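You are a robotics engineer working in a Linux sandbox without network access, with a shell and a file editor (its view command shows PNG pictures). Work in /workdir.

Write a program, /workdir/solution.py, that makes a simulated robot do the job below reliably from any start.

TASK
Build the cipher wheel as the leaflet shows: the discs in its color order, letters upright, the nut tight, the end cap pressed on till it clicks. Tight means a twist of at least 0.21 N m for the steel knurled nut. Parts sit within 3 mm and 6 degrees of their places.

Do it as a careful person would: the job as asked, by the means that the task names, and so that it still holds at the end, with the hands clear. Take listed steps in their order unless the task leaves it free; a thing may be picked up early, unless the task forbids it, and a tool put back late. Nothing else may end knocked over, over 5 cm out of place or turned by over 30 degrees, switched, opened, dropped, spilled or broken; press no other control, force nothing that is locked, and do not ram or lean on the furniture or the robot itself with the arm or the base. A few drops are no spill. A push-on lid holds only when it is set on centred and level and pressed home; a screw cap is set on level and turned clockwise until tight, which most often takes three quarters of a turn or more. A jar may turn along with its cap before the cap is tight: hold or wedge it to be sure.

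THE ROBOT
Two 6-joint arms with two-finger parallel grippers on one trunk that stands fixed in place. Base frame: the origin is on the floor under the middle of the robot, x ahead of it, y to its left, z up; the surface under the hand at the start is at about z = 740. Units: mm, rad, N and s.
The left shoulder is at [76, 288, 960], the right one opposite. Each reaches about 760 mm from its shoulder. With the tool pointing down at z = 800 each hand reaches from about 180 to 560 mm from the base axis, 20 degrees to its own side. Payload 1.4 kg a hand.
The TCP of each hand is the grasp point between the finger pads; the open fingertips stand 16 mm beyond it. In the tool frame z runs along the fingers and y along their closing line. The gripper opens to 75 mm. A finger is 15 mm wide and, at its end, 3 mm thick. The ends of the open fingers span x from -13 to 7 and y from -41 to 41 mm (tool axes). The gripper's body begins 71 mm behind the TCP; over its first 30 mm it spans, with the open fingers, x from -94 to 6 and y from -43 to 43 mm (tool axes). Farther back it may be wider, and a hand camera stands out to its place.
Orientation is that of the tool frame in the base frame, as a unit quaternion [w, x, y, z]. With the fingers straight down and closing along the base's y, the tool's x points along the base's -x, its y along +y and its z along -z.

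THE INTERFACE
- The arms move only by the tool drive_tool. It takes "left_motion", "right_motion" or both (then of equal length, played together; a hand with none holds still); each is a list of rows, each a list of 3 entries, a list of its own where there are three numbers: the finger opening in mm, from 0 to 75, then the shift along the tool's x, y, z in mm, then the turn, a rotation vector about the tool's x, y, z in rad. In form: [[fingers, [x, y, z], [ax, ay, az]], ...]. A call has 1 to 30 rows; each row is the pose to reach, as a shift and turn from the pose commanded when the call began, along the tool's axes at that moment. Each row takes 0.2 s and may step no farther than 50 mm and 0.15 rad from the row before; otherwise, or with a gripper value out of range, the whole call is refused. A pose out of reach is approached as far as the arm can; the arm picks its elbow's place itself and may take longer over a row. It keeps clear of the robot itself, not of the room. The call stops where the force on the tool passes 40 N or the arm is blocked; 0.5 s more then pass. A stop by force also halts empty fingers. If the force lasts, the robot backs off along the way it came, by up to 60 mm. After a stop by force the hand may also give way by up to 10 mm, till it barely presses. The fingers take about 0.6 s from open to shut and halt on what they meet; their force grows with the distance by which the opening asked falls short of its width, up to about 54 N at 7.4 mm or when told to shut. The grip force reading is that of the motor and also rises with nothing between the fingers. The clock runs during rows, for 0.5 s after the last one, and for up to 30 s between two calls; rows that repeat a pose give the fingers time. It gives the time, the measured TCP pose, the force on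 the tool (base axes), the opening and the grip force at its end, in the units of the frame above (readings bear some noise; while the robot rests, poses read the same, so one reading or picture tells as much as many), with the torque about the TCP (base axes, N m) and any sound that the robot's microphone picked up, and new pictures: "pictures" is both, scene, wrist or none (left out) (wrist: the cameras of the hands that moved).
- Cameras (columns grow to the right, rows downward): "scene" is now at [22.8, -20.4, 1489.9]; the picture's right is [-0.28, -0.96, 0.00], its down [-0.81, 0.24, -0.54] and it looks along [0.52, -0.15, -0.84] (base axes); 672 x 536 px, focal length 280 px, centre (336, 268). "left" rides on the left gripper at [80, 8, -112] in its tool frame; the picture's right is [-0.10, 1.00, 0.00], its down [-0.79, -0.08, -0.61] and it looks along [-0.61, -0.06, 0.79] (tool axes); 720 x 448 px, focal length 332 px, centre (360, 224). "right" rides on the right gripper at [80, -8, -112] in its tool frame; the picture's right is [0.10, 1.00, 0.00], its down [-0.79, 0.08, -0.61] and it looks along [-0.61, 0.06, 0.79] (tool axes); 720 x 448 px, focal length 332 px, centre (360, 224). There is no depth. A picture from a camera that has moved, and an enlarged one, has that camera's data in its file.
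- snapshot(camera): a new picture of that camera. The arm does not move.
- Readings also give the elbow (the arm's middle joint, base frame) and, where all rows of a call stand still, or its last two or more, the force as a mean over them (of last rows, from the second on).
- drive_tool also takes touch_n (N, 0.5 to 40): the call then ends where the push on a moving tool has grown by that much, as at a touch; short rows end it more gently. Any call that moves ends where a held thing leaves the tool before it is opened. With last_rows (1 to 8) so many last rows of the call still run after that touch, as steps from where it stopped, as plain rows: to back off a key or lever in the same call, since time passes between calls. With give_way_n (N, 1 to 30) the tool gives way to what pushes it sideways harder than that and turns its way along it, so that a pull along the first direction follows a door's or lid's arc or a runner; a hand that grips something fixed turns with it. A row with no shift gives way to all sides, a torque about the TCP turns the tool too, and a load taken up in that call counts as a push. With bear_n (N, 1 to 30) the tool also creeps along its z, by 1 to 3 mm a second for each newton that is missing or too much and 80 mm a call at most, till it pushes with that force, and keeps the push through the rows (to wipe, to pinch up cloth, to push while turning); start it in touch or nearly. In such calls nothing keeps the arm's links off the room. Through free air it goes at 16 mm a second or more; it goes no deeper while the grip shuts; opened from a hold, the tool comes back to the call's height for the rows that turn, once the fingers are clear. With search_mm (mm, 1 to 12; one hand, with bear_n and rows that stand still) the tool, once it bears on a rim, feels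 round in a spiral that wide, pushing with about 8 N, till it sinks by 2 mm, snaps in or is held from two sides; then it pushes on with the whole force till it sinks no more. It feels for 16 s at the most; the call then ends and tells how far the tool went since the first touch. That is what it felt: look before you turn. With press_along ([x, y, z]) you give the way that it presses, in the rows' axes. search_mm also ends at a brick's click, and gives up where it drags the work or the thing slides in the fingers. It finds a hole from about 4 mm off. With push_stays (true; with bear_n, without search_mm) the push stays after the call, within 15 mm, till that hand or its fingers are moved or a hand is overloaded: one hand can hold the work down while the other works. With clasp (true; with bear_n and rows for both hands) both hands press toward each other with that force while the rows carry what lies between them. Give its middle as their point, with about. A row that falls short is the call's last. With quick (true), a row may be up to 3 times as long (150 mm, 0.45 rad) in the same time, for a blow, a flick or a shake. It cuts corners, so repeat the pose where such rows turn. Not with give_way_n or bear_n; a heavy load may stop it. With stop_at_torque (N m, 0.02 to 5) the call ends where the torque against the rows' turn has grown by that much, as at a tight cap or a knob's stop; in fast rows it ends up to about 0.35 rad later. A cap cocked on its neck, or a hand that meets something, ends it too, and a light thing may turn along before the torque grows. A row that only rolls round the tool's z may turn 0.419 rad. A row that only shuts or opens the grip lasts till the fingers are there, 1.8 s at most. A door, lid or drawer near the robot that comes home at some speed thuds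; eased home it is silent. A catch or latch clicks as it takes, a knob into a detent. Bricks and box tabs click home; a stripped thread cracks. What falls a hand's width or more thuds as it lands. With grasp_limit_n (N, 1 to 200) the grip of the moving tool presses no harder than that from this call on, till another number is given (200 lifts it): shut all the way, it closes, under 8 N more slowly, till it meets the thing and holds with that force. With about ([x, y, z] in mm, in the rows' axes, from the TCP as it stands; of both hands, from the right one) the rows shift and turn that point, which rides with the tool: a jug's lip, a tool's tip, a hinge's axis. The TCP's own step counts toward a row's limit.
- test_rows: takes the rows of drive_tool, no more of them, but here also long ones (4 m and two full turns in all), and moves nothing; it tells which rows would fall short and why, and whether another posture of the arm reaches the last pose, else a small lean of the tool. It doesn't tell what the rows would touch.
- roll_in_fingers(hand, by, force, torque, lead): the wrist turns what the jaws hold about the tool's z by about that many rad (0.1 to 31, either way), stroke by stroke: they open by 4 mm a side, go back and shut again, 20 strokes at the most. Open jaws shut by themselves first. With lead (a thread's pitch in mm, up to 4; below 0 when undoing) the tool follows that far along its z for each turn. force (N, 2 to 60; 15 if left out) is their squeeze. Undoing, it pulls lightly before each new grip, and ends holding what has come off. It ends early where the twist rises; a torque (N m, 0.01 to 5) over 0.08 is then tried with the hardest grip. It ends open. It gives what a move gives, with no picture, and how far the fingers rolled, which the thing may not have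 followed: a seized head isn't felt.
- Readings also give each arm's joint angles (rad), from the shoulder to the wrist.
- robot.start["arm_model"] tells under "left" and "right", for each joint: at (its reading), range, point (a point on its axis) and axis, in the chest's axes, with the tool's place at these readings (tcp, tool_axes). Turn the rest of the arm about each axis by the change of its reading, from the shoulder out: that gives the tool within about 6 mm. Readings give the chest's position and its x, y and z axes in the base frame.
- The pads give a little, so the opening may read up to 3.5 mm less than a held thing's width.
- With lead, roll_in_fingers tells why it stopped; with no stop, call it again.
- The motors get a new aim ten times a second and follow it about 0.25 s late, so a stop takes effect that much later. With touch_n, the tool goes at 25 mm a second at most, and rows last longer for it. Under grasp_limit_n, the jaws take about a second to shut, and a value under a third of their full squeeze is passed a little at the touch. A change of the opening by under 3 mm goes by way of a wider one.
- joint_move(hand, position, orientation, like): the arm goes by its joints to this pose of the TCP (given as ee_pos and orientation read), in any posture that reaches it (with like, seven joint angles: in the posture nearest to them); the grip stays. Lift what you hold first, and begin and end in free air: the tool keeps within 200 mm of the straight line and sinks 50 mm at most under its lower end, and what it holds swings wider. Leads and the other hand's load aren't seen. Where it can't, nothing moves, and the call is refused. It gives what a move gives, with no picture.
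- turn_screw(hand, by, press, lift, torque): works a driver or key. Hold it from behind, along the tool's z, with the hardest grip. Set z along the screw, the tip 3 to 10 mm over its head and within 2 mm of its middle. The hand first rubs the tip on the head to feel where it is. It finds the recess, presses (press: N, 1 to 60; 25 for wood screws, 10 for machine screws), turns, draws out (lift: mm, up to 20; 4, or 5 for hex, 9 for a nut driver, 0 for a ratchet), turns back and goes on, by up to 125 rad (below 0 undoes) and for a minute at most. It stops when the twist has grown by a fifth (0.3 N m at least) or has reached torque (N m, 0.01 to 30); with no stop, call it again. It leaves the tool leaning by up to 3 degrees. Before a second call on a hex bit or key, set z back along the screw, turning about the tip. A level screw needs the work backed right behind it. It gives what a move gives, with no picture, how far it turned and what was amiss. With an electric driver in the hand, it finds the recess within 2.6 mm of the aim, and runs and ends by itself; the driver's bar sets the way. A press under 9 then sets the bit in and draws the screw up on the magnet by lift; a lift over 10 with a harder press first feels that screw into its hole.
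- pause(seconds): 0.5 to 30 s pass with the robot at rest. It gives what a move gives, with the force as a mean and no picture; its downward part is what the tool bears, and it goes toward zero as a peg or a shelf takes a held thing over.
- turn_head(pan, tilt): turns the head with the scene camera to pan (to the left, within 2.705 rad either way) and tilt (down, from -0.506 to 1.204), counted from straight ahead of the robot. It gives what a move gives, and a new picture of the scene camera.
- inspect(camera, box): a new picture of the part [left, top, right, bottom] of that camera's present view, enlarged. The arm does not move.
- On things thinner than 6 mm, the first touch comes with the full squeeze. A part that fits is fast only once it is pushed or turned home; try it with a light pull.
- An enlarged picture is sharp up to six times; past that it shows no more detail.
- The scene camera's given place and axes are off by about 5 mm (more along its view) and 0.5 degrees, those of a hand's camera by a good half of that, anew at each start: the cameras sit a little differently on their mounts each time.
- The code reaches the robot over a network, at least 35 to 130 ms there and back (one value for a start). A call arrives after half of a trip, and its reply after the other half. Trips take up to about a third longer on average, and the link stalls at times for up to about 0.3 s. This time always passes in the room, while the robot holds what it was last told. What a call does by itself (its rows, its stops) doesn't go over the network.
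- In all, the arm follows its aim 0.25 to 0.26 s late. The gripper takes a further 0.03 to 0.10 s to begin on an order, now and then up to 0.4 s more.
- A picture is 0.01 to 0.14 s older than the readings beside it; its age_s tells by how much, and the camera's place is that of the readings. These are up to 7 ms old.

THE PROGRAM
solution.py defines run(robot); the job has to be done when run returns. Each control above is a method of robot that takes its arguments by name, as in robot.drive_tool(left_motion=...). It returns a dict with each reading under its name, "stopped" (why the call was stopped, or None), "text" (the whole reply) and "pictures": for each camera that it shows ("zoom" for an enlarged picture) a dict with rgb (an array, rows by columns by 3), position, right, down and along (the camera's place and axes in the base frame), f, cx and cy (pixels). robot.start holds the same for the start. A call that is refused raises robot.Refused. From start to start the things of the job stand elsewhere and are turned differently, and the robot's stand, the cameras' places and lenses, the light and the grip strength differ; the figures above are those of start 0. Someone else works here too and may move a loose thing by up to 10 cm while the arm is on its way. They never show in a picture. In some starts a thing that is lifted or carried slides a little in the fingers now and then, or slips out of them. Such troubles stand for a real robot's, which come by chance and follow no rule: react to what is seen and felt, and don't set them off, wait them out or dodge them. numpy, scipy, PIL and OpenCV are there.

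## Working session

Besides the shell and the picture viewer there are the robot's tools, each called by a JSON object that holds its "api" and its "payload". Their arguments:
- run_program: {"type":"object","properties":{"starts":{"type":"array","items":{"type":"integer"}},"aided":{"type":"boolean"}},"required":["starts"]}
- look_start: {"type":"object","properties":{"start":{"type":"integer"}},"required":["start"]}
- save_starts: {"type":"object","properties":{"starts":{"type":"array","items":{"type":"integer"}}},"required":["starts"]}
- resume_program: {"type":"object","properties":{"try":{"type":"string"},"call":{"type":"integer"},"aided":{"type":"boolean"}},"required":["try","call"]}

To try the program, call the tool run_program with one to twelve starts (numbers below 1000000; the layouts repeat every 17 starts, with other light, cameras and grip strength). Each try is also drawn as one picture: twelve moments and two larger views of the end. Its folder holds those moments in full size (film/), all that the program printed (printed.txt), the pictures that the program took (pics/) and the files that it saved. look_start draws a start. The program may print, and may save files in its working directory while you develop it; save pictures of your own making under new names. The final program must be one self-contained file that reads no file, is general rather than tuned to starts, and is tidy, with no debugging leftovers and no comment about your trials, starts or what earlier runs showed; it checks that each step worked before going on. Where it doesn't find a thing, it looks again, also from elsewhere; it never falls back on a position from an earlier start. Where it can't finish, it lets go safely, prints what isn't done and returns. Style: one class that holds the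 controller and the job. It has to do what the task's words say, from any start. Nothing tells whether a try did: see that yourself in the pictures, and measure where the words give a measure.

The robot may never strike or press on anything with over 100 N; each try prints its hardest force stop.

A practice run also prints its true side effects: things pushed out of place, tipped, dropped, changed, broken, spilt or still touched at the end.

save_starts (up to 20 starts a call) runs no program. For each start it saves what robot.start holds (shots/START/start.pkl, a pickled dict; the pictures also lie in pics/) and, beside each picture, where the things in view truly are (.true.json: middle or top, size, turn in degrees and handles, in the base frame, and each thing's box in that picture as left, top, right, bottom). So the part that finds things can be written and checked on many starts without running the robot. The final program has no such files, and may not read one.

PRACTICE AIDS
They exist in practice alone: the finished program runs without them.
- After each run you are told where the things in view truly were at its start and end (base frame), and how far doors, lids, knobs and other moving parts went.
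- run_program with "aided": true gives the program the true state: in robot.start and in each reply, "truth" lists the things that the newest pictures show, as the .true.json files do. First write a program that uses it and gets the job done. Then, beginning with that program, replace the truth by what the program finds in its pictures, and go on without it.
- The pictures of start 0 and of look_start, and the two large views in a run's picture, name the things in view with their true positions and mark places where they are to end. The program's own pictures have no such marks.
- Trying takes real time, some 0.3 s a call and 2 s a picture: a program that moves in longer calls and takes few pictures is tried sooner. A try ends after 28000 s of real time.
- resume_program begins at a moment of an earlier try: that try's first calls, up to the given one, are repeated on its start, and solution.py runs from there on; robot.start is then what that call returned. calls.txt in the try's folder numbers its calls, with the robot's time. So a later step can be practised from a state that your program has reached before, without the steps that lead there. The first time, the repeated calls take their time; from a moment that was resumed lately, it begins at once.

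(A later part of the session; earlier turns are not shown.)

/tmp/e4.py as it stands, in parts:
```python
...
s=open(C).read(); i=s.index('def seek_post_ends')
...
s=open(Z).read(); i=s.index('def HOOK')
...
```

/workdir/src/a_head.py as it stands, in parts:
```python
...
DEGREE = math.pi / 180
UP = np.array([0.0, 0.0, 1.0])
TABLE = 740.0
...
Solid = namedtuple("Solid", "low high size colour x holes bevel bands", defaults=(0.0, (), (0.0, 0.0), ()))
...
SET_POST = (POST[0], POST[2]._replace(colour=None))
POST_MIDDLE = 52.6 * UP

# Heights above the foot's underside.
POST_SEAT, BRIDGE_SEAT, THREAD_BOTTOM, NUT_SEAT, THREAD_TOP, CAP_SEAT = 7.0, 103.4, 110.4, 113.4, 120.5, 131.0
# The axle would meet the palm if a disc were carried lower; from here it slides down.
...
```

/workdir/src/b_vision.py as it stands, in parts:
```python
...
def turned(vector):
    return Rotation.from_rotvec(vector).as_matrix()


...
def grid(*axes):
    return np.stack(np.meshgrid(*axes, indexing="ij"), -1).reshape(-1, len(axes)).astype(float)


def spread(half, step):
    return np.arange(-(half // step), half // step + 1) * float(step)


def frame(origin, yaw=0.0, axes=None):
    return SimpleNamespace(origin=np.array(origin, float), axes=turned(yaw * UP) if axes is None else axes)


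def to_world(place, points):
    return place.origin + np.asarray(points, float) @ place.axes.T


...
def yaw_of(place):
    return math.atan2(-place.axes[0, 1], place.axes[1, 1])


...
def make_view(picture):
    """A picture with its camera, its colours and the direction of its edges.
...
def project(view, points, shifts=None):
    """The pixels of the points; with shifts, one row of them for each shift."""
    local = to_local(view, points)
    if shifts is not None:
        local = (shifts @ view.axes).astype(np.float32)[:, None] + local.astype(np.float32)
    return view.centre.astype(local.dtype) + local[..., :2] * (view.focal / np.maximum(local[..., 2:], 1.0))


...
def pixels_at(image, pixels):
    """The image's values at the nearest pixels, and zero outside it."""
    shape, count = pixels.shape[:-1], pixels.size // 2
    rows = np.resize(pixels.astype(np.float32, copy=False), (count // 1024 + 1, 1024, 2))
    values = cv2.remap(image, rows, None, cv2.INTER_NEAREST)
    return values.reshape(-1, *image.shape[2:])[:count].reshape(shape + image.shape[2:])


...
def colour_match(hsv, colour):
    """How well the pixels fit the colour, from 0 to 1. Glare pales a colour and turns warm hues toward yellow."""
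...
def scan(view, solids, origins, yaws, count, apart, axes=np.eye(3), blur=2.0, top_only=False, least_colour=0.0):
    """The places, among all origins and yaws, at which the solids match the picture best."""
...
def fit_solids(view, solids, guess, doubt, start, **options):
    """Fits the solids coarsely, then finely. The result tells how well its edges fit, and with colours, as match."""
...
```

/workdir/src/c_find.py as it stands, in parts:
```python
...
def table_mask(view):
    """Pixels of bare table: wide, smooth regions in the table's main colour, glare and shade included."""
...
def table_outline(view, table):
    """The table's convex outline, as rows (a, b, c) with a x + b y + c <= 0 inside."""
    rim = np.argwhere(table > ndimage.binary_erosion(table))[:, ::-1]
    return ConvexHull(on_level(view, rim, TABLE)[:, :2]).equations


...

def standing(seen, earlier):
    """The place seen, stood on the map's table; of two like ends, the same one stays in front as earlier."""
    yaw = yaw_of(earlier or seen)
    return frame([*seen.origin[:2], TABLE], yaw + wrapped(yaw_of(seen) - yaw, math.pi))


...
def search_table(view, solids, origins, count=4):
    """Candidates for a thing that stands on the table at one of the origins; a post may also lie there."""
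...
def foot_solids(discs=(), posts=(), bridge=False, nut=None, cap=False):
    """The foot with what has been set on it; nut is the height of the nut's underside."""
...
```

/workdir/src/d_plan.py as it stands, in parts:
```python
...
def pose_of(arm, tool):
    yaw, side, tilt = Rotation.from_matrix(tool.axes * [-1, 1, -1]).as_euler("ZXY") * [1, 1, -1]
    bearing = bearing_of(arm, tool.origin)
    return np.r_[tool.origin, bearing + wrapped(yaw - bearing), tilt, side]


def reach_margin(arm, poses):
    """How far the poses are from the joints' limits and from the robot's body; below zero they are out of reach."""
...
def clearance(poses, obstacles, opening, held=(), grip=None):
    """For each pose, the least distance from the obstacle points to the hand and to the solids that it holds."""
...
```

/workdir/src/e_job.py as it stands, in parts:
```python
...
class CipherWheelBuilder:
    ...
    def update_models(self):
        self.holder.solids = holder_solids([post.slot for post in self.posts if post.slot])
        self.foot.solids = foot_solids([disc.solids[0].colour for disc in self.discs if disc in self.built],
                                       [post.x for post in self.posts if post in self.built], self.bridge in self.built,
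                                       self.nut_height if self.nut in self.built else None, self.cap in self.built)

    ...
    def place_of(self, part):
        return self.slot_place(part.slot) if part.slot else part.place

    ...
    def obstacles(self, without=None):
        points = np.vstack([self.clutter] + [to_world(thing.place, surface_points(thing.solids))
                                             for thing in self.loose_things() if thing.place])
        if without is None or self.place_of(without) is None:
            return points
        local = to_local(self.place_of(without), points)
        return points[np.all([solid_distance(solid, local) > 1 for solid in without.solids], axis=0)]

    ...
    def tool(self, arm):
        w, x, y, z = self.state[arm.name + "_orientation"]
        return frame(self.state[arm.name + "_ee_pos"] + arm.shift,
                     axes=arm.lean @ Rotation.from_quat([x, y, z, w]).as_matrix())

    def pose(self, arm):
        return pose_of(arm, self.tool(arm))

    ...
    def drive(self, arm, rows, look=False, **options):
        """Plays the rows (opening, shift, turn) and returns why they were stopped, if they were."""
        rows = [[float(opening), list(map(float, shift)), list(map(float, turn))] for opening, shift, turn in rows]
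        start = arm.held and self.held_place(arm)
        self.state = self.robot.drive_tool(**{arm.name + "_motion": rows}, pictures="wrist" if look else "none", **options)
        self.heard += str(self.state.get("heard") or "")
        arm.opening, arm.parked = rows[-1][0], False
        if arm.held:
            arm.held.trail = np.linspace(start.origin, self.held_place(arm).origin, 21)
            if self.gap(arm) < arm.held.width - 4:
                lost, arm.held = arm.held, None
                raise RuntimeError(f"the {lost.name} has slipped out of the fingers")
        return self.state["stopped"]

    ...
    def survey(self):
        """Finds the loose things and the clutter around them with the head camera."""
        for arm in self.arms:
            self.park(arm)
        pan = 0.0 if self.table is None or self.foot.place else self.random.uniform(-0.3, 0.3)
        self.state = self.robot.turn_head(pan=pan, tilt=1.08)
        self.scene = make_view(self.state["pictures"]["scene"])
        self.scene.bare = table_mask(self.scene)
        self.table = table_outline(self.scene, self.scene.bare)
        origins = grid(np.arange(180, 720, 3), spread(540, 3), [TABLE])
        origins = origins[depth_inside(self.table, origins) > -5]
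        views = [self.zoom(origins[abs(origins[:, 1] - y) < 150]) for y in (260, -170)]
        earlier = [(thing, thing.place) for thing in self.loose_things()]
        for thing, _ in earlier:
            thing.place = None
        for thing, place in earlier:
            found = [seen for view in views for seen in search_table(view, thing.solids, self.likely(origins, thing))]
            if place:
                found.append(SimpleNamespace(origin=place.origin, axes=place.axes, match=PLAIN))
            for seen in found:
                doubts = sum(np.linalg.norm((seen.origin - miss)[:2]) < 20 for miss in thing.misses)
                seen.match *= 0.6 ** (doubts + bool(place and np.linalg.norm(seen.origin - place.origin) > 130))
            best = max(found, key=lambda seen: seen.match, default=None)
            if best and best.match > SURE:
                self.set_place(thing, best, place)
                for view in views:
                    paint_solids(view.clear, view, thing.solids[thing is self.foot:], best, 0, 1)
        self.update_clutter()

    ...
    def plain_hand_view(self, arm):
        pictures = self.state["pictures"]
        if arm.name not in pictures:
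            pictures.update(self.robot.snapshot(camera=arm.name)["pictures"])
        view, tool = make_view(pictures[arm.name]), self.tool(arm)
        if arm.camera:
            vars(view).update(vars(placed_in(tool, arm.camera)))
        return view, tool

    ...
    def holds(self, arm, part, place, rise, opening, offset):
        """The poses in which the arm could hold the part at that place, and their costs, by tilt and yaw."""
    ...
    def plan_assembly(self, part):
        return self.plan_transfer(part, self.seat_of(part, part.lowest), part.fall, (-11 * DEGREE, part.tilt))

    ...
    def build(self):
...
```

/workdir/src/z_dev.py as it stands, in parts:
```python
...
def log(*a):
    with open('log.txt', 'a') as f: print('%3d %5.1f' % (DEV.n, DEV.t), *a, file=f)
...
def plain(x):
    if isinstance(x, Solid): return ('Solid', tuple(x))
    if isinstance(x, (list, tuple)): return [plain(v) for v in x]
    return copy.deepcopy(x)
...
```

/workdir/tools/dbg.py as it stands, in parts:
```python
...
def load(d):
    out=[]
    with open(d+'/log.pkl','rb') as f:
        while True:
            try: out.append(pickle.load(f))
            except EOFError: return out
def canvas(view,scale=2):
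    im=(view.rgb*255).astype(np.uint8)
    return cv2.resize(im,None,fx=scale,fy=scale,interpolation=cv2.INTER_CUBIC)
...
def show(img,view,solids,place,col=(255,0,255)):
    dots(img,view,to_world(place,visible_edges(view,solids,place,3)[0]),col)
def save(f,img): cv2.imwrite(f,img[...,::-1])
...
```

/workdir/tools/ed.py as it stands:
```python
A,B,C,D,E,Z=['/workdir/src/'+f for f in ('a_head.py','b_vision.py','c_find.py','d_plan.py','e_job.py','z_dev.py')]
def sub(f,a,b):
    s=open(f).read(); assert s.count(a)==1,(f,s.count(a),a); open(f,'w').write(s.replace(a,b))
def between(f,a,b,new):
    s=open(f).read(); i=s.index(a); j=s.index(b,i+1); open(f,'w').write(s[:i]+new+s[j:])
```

```bash
cd /workdir && cat > tools/cl.py <<'E'
exec(open('tools/dbg.py').read())
d=sys.argv[1];n=sys.argv[2]
j=json.load(open(f'{d}/pics/{n}_scene.json'));rgb=cv2.imread(f'{d}/pics/{n}_scene.png')[...,::-1]
print(j.keys())
v=make_view(dict(rgb=rgb,**{k:j[k] for k in('position','right','down','along','f','cx','cy')}))
bare=table_mask(v);tb=table_outline(v,bare)
im=canvas(v,2);m=cv2.resize(bare,None,fx=2,fy=2,interpolation=0)
im2=im.copy();im2[m>0]=(im2[m>0]*.5+[0,100,0]).astype(np.uint8)
save('view/p1.png',np.vstack([im[200:800],im2[200:800]]))
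E
python3 tools/cl.py runs/025_start3004 005; python3 - <<'E'
import pickle
exec(open('/workdir/tools/dbg.py').read())
for n,name,r,kw in load('/workdir/runs/025_start3004')[:24]:
    for t in r.get('truth') or []:
        if 'leaflet' in t['name']: print(n,t)
E
```

```text
dict_keys(['position', 'right', 'down', 'along', 'f', 'cx', 'cy', 'age_s'])
2 {'name': 'cipher leaflet', 'centre': [341.0, -421.0, 873.0], 'size': [420.0, 193.0, 265.0], 'yaw': -88.0, 'tilt': 0, 'foot_top_z': [740.0, 1005.0]}
3 {'name': 'cipher leaflet', 'centre': [341.0, -421.0, 873.0], 'size': [420.0, 193.0, 265.0], 'yaw': -88.0, 'tilt': 0, 'foot_top_z': [740.0, 1005.0]}
4 {'name': 'cipher leaflet', 'centre': [341.0, -421.0, 873.0], 'size': [420.0, 193.0, 265.0], 'yaw': -88.0, 'tilt': 0, 'foot_top_z': [740.0, 1005.0]}
5 {'name': 'cipher leaflet', 'centre': [341.0, -421.0, 873.0], 'size': [420.0, 193.0, 265.0], 'yaw': -88.0, 'tilt': 0, 'foot_top_z': [740.0, 1005.0]}
6 {'name': 'cipher leaflet', 'centre': [341.0, -421.0, 873.0], 'size': [420.0, 193.0, 265.0], 'yaw': -88.0, 'tilt': 0, 'foot_top_z': [740.0, 1005.0]}
7 {'name': 'cipher leaflet', 'centre': [341.0, -421.0, 873.0], 'size': [420.0, 193.0, 265.0], 'yaw': -88.0, 'tilt': 0, 'foot_top_z': [740.0, 1005.0]}
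8 {'name': 'cipher leaflet', 'centre': [341.0, -421.0, 873.0], 'size': [420.0, 193.0, 265.0], 'yaw': -88.0, 'tilt': 0, 'foot_top_z': [740.0, 1005.0]}
12 {'name': 'cipher leaflet', 'centre': [341.0, -421.0, 873.0], 'size': [420.0, 193.0, 265.0], 'yaw': -88.0, 'tilt': 0, 'foot_top_z': [740.0, 1005.0]}
13 {'name': 'cipher leaflet', 'centre': [341.0, -421.0, 873.0], 'size': [420.0, 193.0, 265.0], 'yaw': -88.0, 'tilt': 0, 'foot_top_z': [740.0, 1005.0]}
14 {'name': 'cipher leaflet', 'centre': [341.0, -421.0, 873.0], 'size': [420.0, 193.0, 265.0], 'yaw': -88.0, 'tilt': 0, 'foot_top_z': [740.0, 1005.0]}
15 {'name': 'cipher leaflet', 'centre': [341.0, -421.0, 873.0], 'size': [420.0, 193.0, 265.0], 'yaw': -88.0, 'tilt': 0, 'foot_top_z': [740.0, 1005.0]}
19 {'name': 'cipher leaflet', 'centre': [341.0, -417.0, 873.0], 'size': [420.0, 193.0, 265.0], 'yaw': -91.0, 'tilt': 0, 'foot_top_z': [740.0, 1005.0]}
20 {'name': 'cipher leaflet', 'centre': [341.0, -417.0, 873.0], 'size': [420.0, 193.0, 265.0], 'yaw': -91.0, 'tilt': 0, 'foot_top_z': [740.0, 1005.0]}
21 {'name': 'cipher leaflet', 'centre': [341.0, -417.0, 873.0], 'size': [420.0, 193.0, 265.0], 'yaw': -91.0, 'tilt': 0, 'foot_top_z': [740.0, 1005.0]}
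22 {'name': 'cipher leaflet', 'centre': [341.0, -417.0, 873.0], 'size': [420.0, 193.0, 265.0], 'yaw': -91.0, 'tilt': 0, 'foot_top_z': [740.0, 1005.0]}
```

View /workdir/view/p1.png

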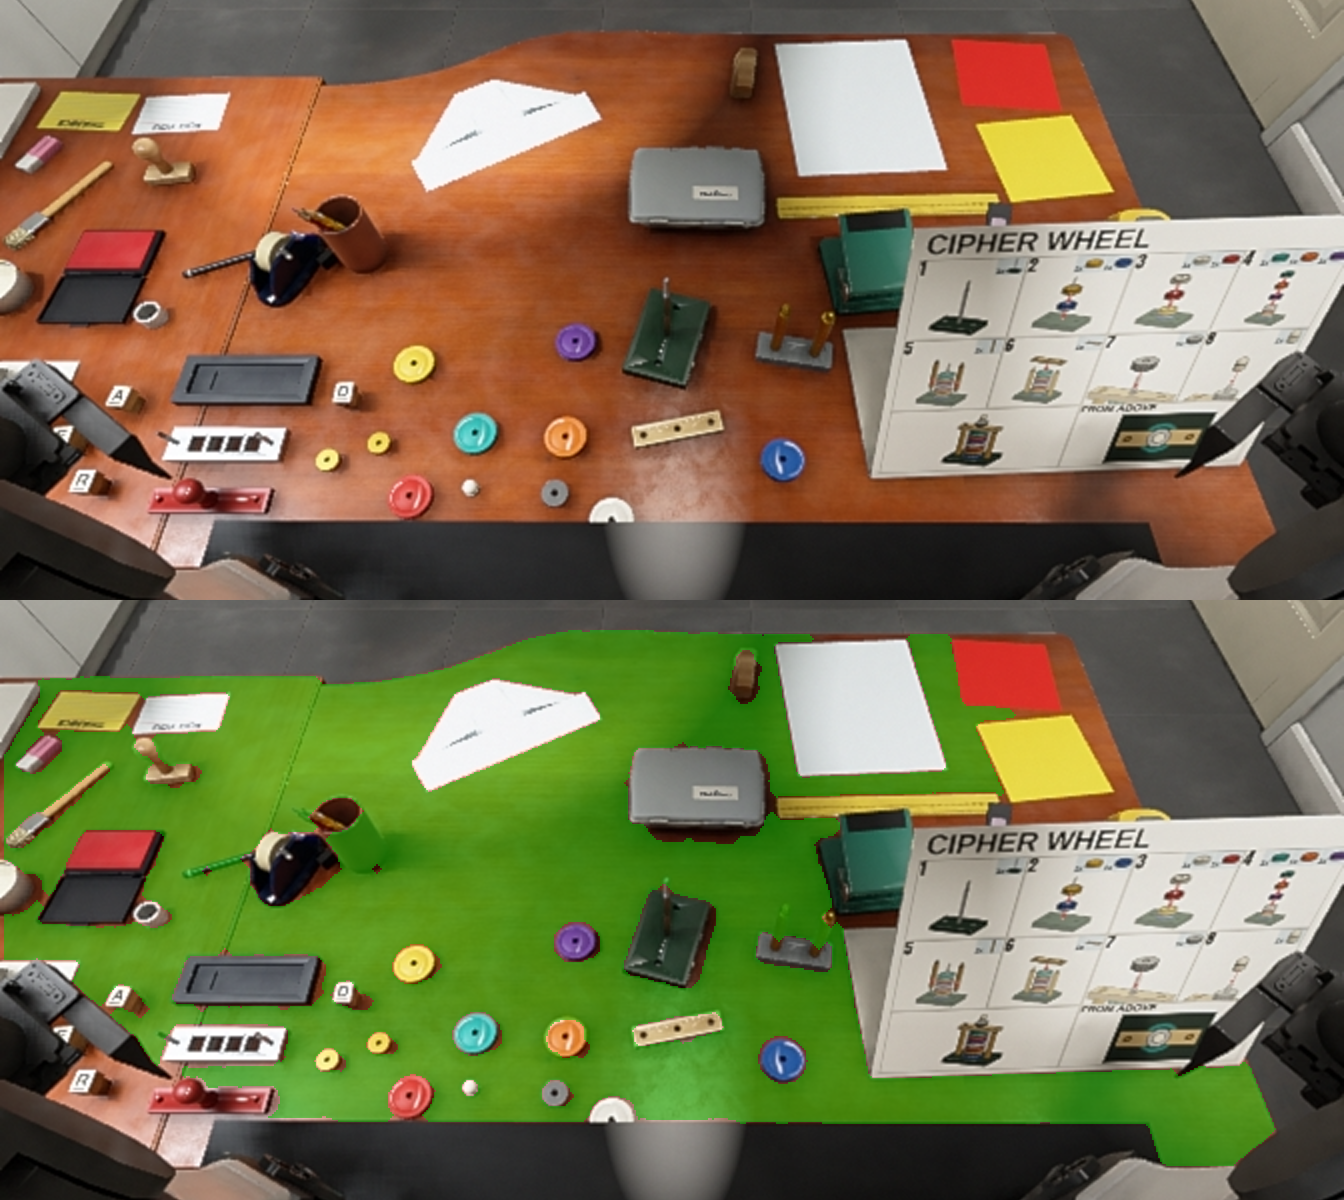

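```bash
cd /workdir && cat > tools/replay.py <<'E'
"""replay(dir, upto, hook): runs the present program on the logged replies until call upto; returns the builder."""
exec(open('/workdir/tools/dbg.py').read())
class Done(BaseException): pass
class Replay:
    Refused=KeyError
    def __init__(s,d,upto):
        s.log=load(d);s.upto=upto;s.n=0;s.files=sorted(f for f in glob.glob(d+'/pics/*.png') if not f.split('/')[-1].startswith('000'))
        s.start=dict(s.log[0][2],pictures={});s.asked=None
    def pic(s):
        f=s.files.pop(0);j=json.load(open(f[:-3]+'json'));j['rgb']=cv2.imread(f)[...,::-1].copy();return {f.split('_')[-1][:-4]:j}
    def __getattr__(s,name):
        def call(**kw):
            s.n+=1;s.asked=(name,kw)
            if s.n>s.upto: raise Done
            n,nm,r,k=s.log[s.n];assert nm==name,(n,nm,name)
            return dict(r,pictures=s.pic() if name in('turn_head','inspect','snapshot') or k.get('pictures')=='wrist' else {})
        return call
def replay(d,upto,hook=None):
    b=CipherWheelBuilder(Replay(d,upto))
    if 3000<=int(d.split('start')[-1])<4000: b.discs=[];b.update_models()
    if hook: hook(b)
    try: b.build()
    except Done: pass
    return b
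E
cat > /tmp/t.py <<'E'
exec(open('/workdir/tools/replay.py').read())
b=replay('runs/025_start3004',15)
print(b.robot.asked[0], b.holder.place.origin, [b.place_of(p).origin for p in b.posts])
C=b.clutter;C=C[(C[:,1]>-240)&(C[:,1]<-100)&(C[:,0]<560)]
xs=np.arange(220,560,10)
print('     ',*['%3d'%x for x in xs])
for y in np.arange(-240,-100,10): print('%5d'%y,*['%3d'%max([0]+list(C[(C[:,0]==x)&(C[:,1]==y)][:,2]-740)) for x in xs])
arm=b.arms[1];start=b.pose(arm);plan=b.plan_assembly(b.posts[0]);print(plan.cost,plan.take)
rows=b.robot.log[16][3]['right_motion'];T=b.tool(arm)
P=np.array([pose_of(arm,frame(T.origin+T.axes@r[1],axes=T.axes@turned(r[2]))) for r in rows])
print(np.c_[P[:,:3],np.degrees(P[:,3:]),clearance(P,b.obstacles(),30),reach_margin(arm,P)].round(0))
for part in b.posts:
  for a in b.arms:
    poses,c=b.holds(a,part,b.place_of(part),part.rise,part.opening,0);k=np.unravel_index(c.argmin(),c.shape);print(part.name,a.name,c.min(),poses[k][:3],np.degrees(poses[k][3:]))
E
python3 /tmp/t.py
```

```text
drive_tool [ 391.75 -150.11  740.  ] [array([ 387.51, -173.73,  746.4 ]), array([ 396.  , -126.49,  746.4 ])]
      220 230 240 250 260 270 280 290 300 310 320 330 340 350 360 370 380 390 400 410 420 430 440 450 460 470 480 490 500 510 520 530 540 550
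 -240   0   0   0   0   0   0   0   0   0   0   0   0   0   0   0   0   0   0   0   0   0   0   0   0   0   0   0   0   0   0   0   0   0   0
 -230   0   0 288 288 288 288 288 288 288 288 288 288 288 288 288 288 288 288 288 276 264 252 240 228 216 204 192 180 168 156 144 132 120 108
 -220   0   0   0   0   0   0   0 288   0   0 288 288 288 288 288 288 288 288 288 276 264 252 240 228 216 204 192 180 168 156 144 132 120 108
 -210   0   0   0   0   0   0   0   0   0   0   0   0   0   0   0   0   0   0   0   0   0   0   0   0   0 204 192 180 168 156 144 132  48  24
 -200   0   0   0   0   0   0   0   0   0   0   0   0   0   0   0   0   0   0   0   0   0   0   0   0   0   0   0   0   0   0   0  48  36  24
 -190   0   0   0   0   0   0   0   0   0   0   0   0   0   0   0   0   0   0   0   0   0   0   0   0   0   0   0   0   0   0   0   0   0   0
 -180   0   0   0   0   0   0   0   0   0   0   0   0   0   0   0   0   0   0   0   0   0   0   0   0   0   0   0   0   0   0   0   0   0   0
 -170   0   0   0   0   0   0   0   0   0   0   0   0   0   0   0   0   0   0   0   0   0   0   0   0   0   0   0   0   0   0   0   0   0   0
 -160   0   0   0   0   0   0   0   0   0   0   0   0   0   0   0   0   0   0   0   0   0   0   0   0   0   0   0   0   0   0   0   0   0   0
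 -150   0   0   0  24  12   0   0   0   0   0   0   0   0   0   0   0   0   0   0   0   0   0   0   0   0   0   0   0   0   0   0   0   0   0
 -140   0   0  60  60  36  24   0   0   0   0   0   0   0   0   0   0   0   0   0   0   0   0   0   0   0   0   0   0   0   0   0   0   0   0
 -130   0   0  96  72  60  36  12   0   0   0   0   0   0   0   0   0   0   0   0   0   0   0   0   0   0   0   0   0   0   0   0   0   0   0
 -120   0   0 108  96  72  36  12   0   0   0   0   0   0   0   0   0   0   0   0   0   0   0   0   0   0   0   0   0   0   0   0   0   0   0
 -110   0   0 120  96  72  36   0   0   0   0   0   0   0   0   0   0   0   0   0   0   0   0   0   0   0   0   0   0   0   0   0   0   0   0
29.45654876431307 [ 386.36 -167.1   846.26   -1.4     0.52    0.  ]
[[ 155. -450.  967.  -54.    1.    1.   10.   20.]
 [ 154. -450. 1004.  -54.    1.    1.   45.   19.]
 [ 153. -450. 1019.  -54.    1.    1.   60.    7.]
 [ 167. -436. 1018.  -55.    3.    1.   48.   11.]
 [ 193. -407. 1017.  -56.    6.    1.   24.   17.]
 [ 219. -378. 1016.  -57.    9.    1.    2.   23.]
 [ 246. -350. 1015.  -58.   12.    1.   -3.   28.]
 [ 272. -321. 1014.  -59.   15.    0.   -3.   32.]
 [ 299. -292. 1013.  -60.   18.    0.   -5.   33.]
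 [ 325. -263. 1011.  -61.   21.    0.   -5.   30.]
 [ 352. -235. 1010.  -62.   24.    0.   -5.   24.]
 [ 362. -223. 1010.  -62.   25.    0.   -4.   20.]
 [ 365. -216.  995.  -65.   26.    0.   -8.   25.]
 [ 371. -201.  965.  -69.   27.    0.  -11.   33.]
 [ 376. -186.  936.  -74.   28.    0.   -8.   39.]
 [ 382. -171.  906.  -78.   30.    0.   -3.   25.]
 [ 384. -165.  895.  -80.   30.    0.    3.   15.]
 [ 384. -165.  895.  -80.   30.    0.    3.   15.]]
first post left 4.077185549075586 [ 384.81 -166.24  845.51] [-70.19  40.     0.  ]
first post right 4.831907493239735 [ 384.81 -166.24  845.51] [-70.19  40.     0.  ]
second post left 2.2836519889492037 [ 391.69 -121.32  846.26] [-50.19  30.     0.  ]
second post right 0.045830466232517394 [ 394.26 -127.48  845.4 ] [29.81  0.    0.  ]
```

```bash
cd /workdir && python3 - <<'E'
exec(open('tools/ed.py').read())
sub(A,'''POST_MIDDLE = 52.6 * UP
''','''POST_MIDDLE = 52.6 * UP
# The leaflet stands like a tent: each of its two leaves leans by this angle.
LEAF, LEAF_SLOPE = Solid(-1, 0, (141, 210), "white"), 70 * DEGREE
''')
sub(C,'''def standing(seen, earlier):''','''def find_leaflet(view):
    """The places of the leaflet's two leaves, judged by the one that faces the robot; none if it is not plain."""
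    origins = grid(np.arange(260, 640, 5), spread(700, 5), [TABLE + LEAF.size[0] * math.sin(LEAF_SLOPE)])
    white = colour_match(view.hsv, LEAF.colour).astype(np.float32)
    origins = origins[pixels_at(cv2.blur(white, (41, 41)), project(view, origins)) > 0.6]
    slope = turned([0, -LEAF_SLOPE, 0])
    starts = [start for yaw in spread(20, 2) * DEGREE
              for start in scan(view, [LEAF], origins, [0.0], 1, 9, turned(yaw * UP) @ slope, 1.5, True, 0.4)]
    fits = [fit_solids(view, [LEAF], start, [5, 5, 1, 0.002, 0.002, 0.03], start) for start in starts]
    front = max(fits, key=lambda place: place.match, default=None)
    return front


def standing(seen, earlier):''')
E
cat > tools/leafbench.py <<'E'
exec(open('tools/dbg.py').read())
import os
ims=[]
for d in sorted(glob.glob('runs/018_*')+glob.glob('runs/02*'))[::int(sys.argv[1])]:
    try: L=load(d)
    except Exception: continue
    f=sorted(glob.glob(d+'/pics/*_scene.png'))[1:2]
    if not f: continue
    j=json.load(open(f[0][:-3]+'json'));j['rgb']=cv2.imread(f[0])[...,::-1].copy();v=make_view(j)
    tr=[r['truth'] for n,nm,r,k in L if nm=='turn_head'][0]
    t=[x for x in tr if x['name']=='cipher leaflet'];ft=[x for x in tr if 'foot' in x['name']][0]
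    s=search_table(v,foot_solids(),np.r_[ft['centre'][:2],TABLE]+grid(spread(24,3),spread(24,3),[0]))
    off=max(s,key=lambda p:p.match).origin[:2]-ft['centre'][:2] if s else np.zeros(2)
    t0=time.time();p=find_leaflet(v);t0=time.time()-t0
    if not p: print(d,'none');continue
    c=to_world(p,[LEAF.size[0],0,0]);corner=to_world(p,[LEAF.size[0],LEAF.size[1],0])
    y=(t[0]['yaw']+90)*DEGREE if t else 0
    tc=np.array(t[0]['centre'][:2])+210*np.array([-math.sin(y),math.cos(y)]) if t else np.zeros(2)
    print(d[5:],'m %.2f q %.2f'%(p.match,p.quality),'corner err',(corner[:2]-off-tc).round(),'yaw err %.1f'%np.degrees(yaw_of(p)-y),'true',t[0]['centre'][:2] if t else None,t[0]['yaw'] if t else None,'%.1fs'%t0)
    im=canvas(v,1);show(im,v,[LEAF],p);ims.append(im[130:400,372:672])
ims+=[ims[0]*0]*(-len(ims)%5)
save('view/p1.png',np.vstack([np.hstack(ims[k:k+5]) for k in range(0,min(len(ims),25),5)]))
E
timeout 560 python3 tools/leafbench.py 2
```

```text
018_start36 m 0.33 q 0.30 corner err [-7. 15.] yaw err 3.3 true [465.0, -482.0] -91.0 1.8s
018_start38 m 0.45 q 0.52 corner err [55. -2.] yaw err -0.2 true [328.0, -380.0] -89.0 2.0s
018_start42 m 0.40 q 0.50 corner err [ 64. -18.] yaw err 0.9 true [481.0, -538.0] -89.0 1.6s
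018_start44 m 0.35 q 0.39 corner err [-3.  9.] yaw err 1.8 true [436.0, -472.0] -96.0 1.8s
021_start40 m 0.36 q 0.36 corner err [-9. 13.] yaw err 3.8 true [437.0, -477.0] -90.0 1.8s
021_start45 m 0.42 q 0.54 corner err [ 56. -22.] yaw err -0.8 true [319.0, -536.0] -88.0 1.7s
021_start47 m 0.39 q 0.44 corner err [-6.  9.] yaw err 5.1 true [426.0, -402.0] -97.0 1.8s
021_start52 m 0.36 q 0.54 corner err [2. 6.] yaw err -0.2 true [359.0, -385.0] -93.0 1.9s
022_start41 m 0.48 q 0.57 corner err [ 56. -21.] yaw err -0.5 true [414.0, -481.0] -91.0 1.7s
022_start48 m 0.33 q 0.45 corner err [ 502. -306.] yaw err 12.2 true None None 1.7s
022_start50 m 0.47 q 0.50 corner err [ 55. -10.] yaw err 0.2 true [396.0, -487.0] -91.0 1.5s
022_start54 m 0.33 q 0.32 corner err [-15.  12.] yaw err 3.8 true [447.0, -432.0] -95.0 1.7s
023_start2007 m 0.35 q 0.51 corner err [4. 8.] yaw err 0.1 true [359.0, -385.0] -93.0 1.9s
023_start2011 m 0.36 q 0.35 corner err [-11.  15.] yaw err 3.9 true [387.0, -421.0] -92.0 1.6s
024_start56 m 0.42 q 0.45 corner err [-1.  4.] yaw err 0.6 true [387.0, -421.0] -92.0 1.9s
024_start59 m 0.32 q 0.45 corner err [ 70. -20.] yaw err 4.8 true [481.0, -538.0] -89.0 1.7s
024_start67 m 0.32 q 0.32 corner err [-3. 15.] yaw err 4.1 true [396.0, -487.0] -91.0 1.8s
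024_start70 m 0.36 q 0.35 corner err [-7. 16.] yaw err 4.1 true [465.0, -482.0] -91.0 1.9s
025_start3001 m 0.34 q 0.48 corner err [-0.  2.] yaw err -0.3 true [396.0, -439.0] -90.0 1.5s
025_start3003 m 0.34 q 0.47 corner err [-32.  45.] yaw err 19.0 true [319.0, -536.0] -88.0 1.6s
025_start3005 m 0.36 q 0.48 corner err [ 68. -11.] yaw err 6.3 true [426.0, -402.0] -97.0 1.7s
```

View /workdir/view/p1.png

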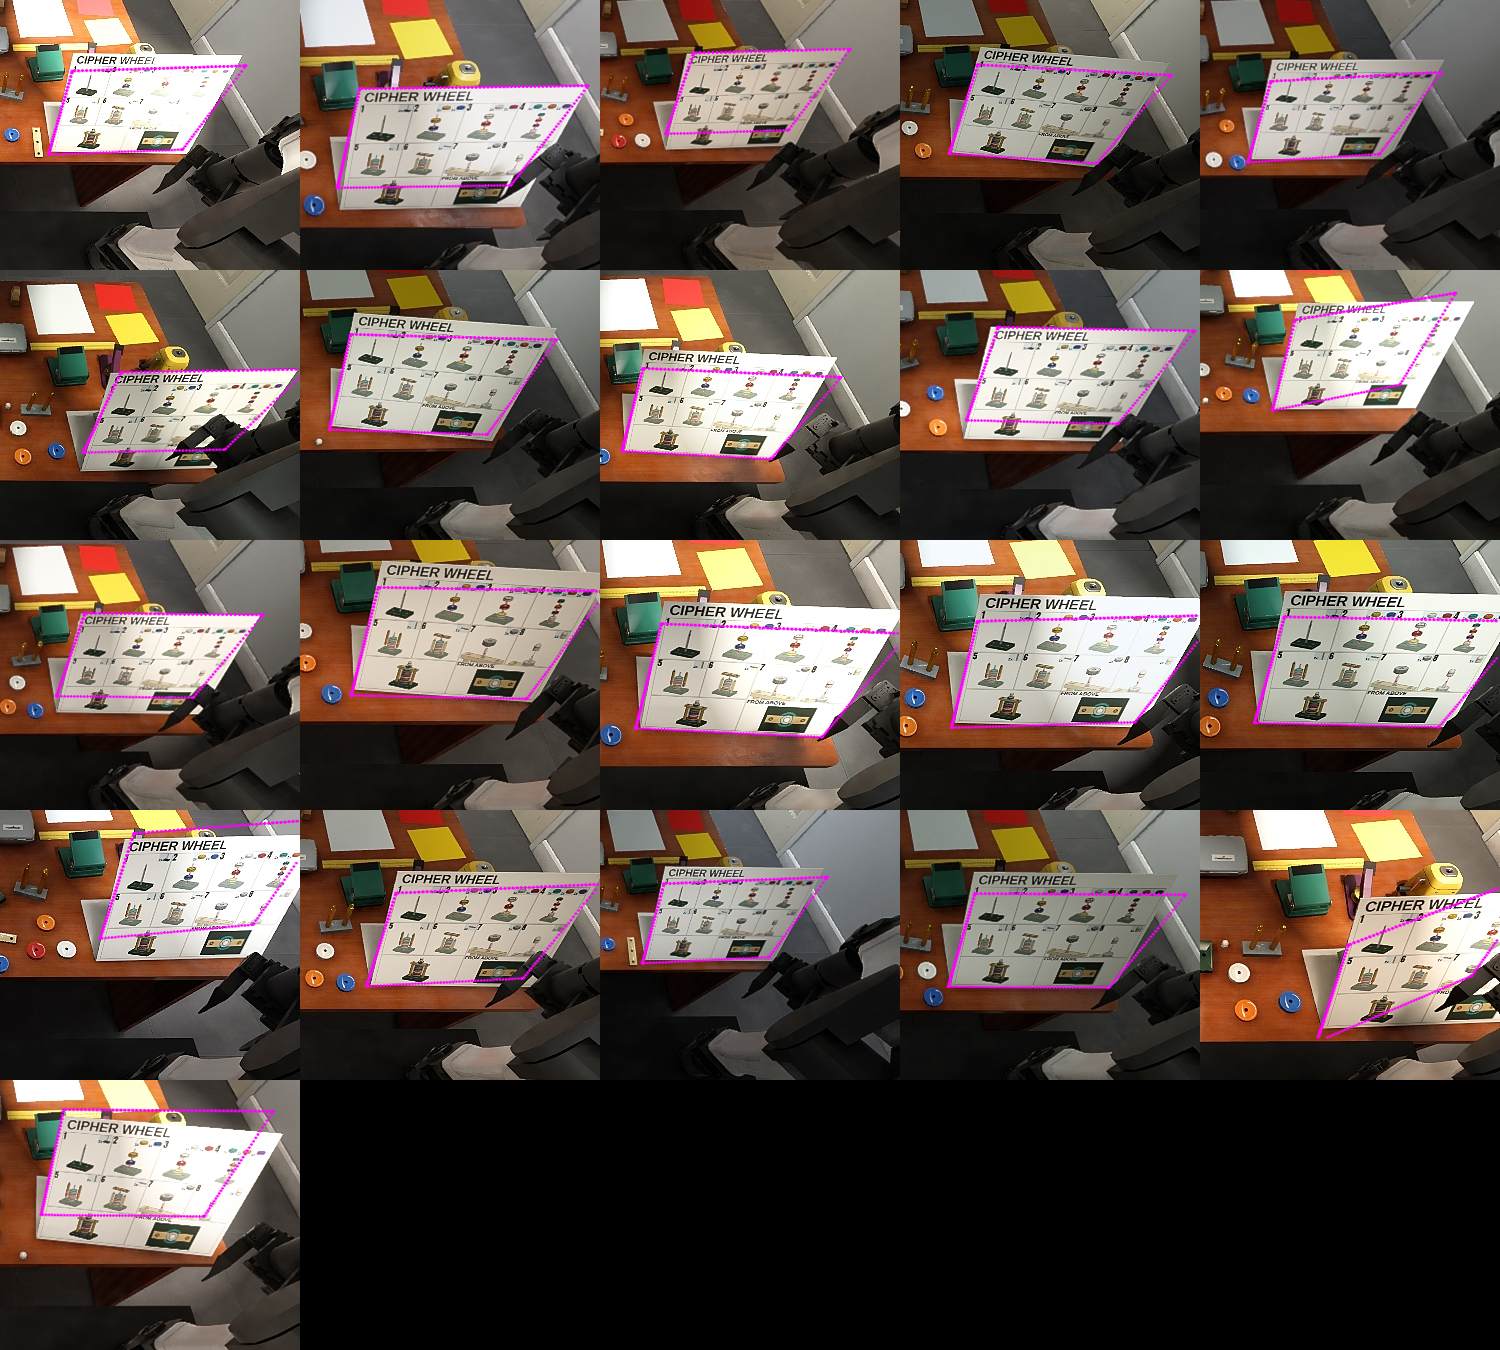

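```bash
cd /workdir && sed -i 's/Solid(-1, 0, (141, 210), "white"), 70 \* DEGREE/Solid(-1, 0, (148.5, 210), "white"), 63 * DEGREE/' src/a_head.py && sed -i 's/tc=np.array(t\[0\]\[.centre.\]\[:2\])+210/tc=np.array(t[0]["centre"][:2])+38*np.array([math.cos(y),math.sin(y)])+210/' tools/leafbench.py && timeout 560 python3 tools/leafbench.py 2
```

```text
018_start36 m 0.64 q 0.63 corner err [1. 6.] yaw err 1.9 true [465.0, -482.0] -91.0 1.6s
018_start38 m 0.57 q 0.61 corner err [17. -4.] yaw err -0.1 true [328.0, -380.0] -89.0 2.0s
018_start42 m 0.52 q 0.54 corner err [26. -9.] yaw err 1.0 true [481.0, -538.0] -89.0 1.9s
018_start44 m 0.59 q 0.62 corner err [15. -6.] yaw err -0.7 true [436.0, -472.0] -96.0 1.8s
021_start40 m 0.58 q 0.56 corner err [ 23. -10.] yaw err -0.0 true [437.0, -477.0] -90.0 1.4s
021_start45 m 0.53 q 0.59 corner err [18. -7.] yaw err -0.7 true [319.0, -536.0] -88.0 1.6s
021_start47 m 0.62 q 0.67 corner err [18. -4.] yaw err 1.0 true [426.0, -402.0] -97.0 1.8s
021_start52 m 0.54 q 0.63 corner err [19. -5.] yaw err -0.2 true [359.0, -385.0] -93.0 1.8s
022_start41 m 0.59 q 0.61 corner err [18. -9.] yaw err -0.5 true [414.0, -481.0] -91.0 1.7s
022_start48 m 0.66 q 0.64 corner err [ 560. -331.] yaw err 0.3 true None None 1.5s
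022_start50 m 0.58 q 0.60 corner err [17. -4.] yaw err 0.3 true [396.0, -487.0] -91.0 1.5s
022_start54 m 0.50 q 0.54 corner err [18. -4.] yaw err 0.5 true [447.0, -432.0] -95.0 1.6s
023_start2007 m 0.57 q 0.66 corner err [17. -4.] yaw err 0.0 true [359.0, -385.0] -93.0 1.9s
023_start2011 m 0.66 q 0.74 corner err [13. -0.] yaw err 0.4 true [387.0, -421.0] -92.0 1.8s
024_start56 m 0.47 q 0.57 corner err [21. -9.] yaw err 0.7 true [387.0, -421.0] -92.0 1.8s
024_start59 m 0.67 q 0.63 corner err [17. -4.] yaw err 0.2 true [481.0, -538.0] -89.0 1.6s
024_start67 m 0.54 q 0.56 corner err [17. -5.] yaw err 0.3 true [396.0, -487.0] -91.0 1.6s
024_start70 m 0.62 q 0.69 corner err [15.  0.] yaw err 0.4 true [465.0, -482.0] -91.0 1.9s
025_start3001 m 0.48 q 0.51 corner err [ 20. -10.] yaw err -0.6 true [396.0, -439.0] -90.0 1.5s
025_start3003 m 0.54 q 0.48 corner err [21. -5.] yaw err 1.3 true [319.0, -536.0] -88.0 1.7s
025_start3005 m 0.60 q 0.65 corner err [15. -3.] yaw err 0.4 true [426.0, -402.0] -97.0 1.7s
```

View /workdir/view/p1.png

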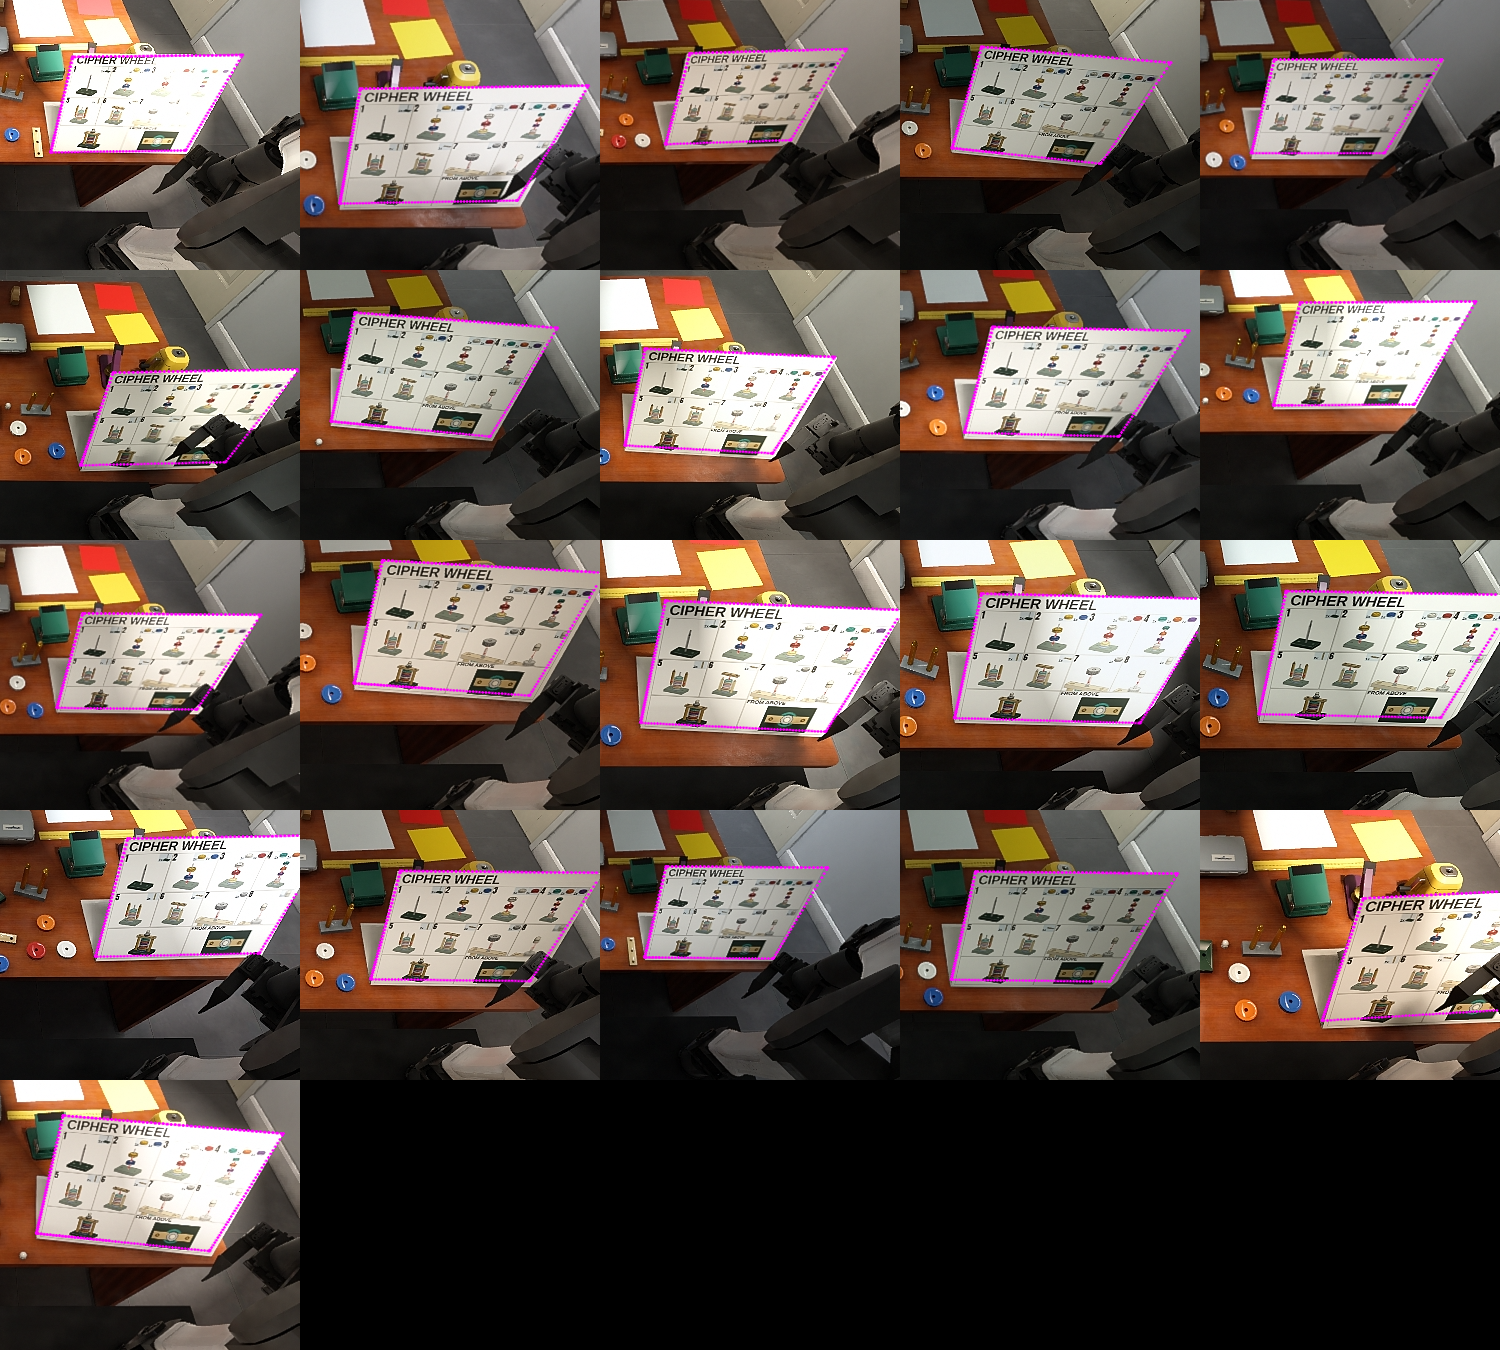

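```bash
cd /workdir && python3 - <<'E'
exec(open('tools/ed.py').read())
between(A,"# The leaflet stands like a tent","\n# Heights above",'''# The leaflet stands like a tent: its printed leaf, how that leans, and how far the prop reaches behind the ridge.
LEAF, LEAF_SLOPE, LEAF_PROP = Solid(-1, 0, (153, 210), "white"), 60 * DEGREE, 42.0
''')
E
sed -i 's/+38\*np.array/+56.5*np.array/' tools/leafbench.py; timeout 560 python3 tools/leafbench.py 1 | awk '{print $1,$3,$8,$9,$10,$11,$12,$13}' | column -c 200
```

```text
bash: column: command not found
```

```bash
cd /workdir && timeout 560 python3 tools/leafbench.py 1 | sed -e 's/corner err//; s/ true.*//; s/yaw err//; s/  */ /g' | paste - - - 
```

```text
018_start36 m 0.67 q 0.66 [-6. 4.] 0.7	018_start37 m 0.69 q 0.83 [ 2. -5.] -0.8	018_start38 m 0.66 q 0.74 [-1. -1.] -0.3
018_start40 m 0.66 q 0.85 [ 2. -3.] 0.2	018_start42 m 0.61 q 0.80 [ 5. -1.] 1.3	018_start43 m 0.67 q 0.81 [2. 0.] -0.1
018_start44 m 0.63 q 0.78 [ 1. -4.] -1.3	018_start52 m 0.64 q 0.84 [ 1. -3.] -0.2	021_start36 m 0.69 q 0.70 [-6. 4.] 0.7
021_start40 m 0.67 q 0.85 [ 3. -4.] 0.2	021_start43 m 0.63 q 0.82 [ 3. -1.] -0.2	021_start45 m 0.63 q 0.90 [-0. -4.] -0.9
021_start46 m 0.58 q 0.77 [-2. -6.] 0.0	021_start47 m 0.70 q 0.79 [ 4. -2.] 0.4	021_start48 m 0.74 q 0.82 [ 563. -328.] -0.1
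021_start52 m 0.64 q 0.84 [ 1. -3.] -0.2	022_start39 m 0.64 q 0.81 [-1. 1.] 0.9	022_start41 m 0.66 q 0.91 [ 0. -5.] -0.7
022_start46 m 0.58 q 0.77 [-2. -6.] 0.0	022_start48 m 0.75 q 0.82 [ 563. -328.] -0.1	022_start49 m 0.62 q 0.83 [ 2. -4.] 0.1
022_start50 m 0.64 q 0.89 [ 1. -1.] -0.2	022_start51 m 0.64 q 0.70 [ 517. -363.] -0.1	022_start54 m 0.65 q 0.85 [ 0. -2.] 0.7
023_start2004 m 0.56 q 0.81 [ 4. -4.] 0.8	023_start2007 m 0.64 q 0.70 [-1. -1.] -0.2	023_start2010 m 0.63 q 0.71 [-2. 6.] 0.3
023_start2011 m 0.64 q 0.71 [-5. 2.] 0.7	024_start55 m 0.65 q 0.74 [-1. -2.] -0.2	024_start56 m 0.60 q 0.87 [ 1. -6.] 0.5
024_start57 m 0.63 q 0.65 [-4. 1.] -0.0	024_start59 m 0.69 q 0.72 [-1. 0.] 0.6	024_start63 m 0.65 q 0.78 [-3. -0.] 0.0
024_start67 m 0.60 q 0.82 [-0. -1.] 0.3	024_start69 m 0.64 q 0.75 [-2. -2.] -1.1	024_start70 m 0.59 q 0.59 [-5. 5.] 1.4
025_start3000 m 0.71 q 0.86 [-1. -3.] 0.3	025_start3001 m 0.55 q 0.75 [ 1. -7.] -0.8	025_start3002 m 0.68 q 0.91 [ 5. -2.] -0.2
025_start3003 m 0.65 q 0.95 [ 3. -2.] 0.1	025_start3004 m 0.65 q 0.75 [-1. -1.] -0.3	025_start3005 m 0.67 q 0.84 [ 0. -2.] -0.1
```

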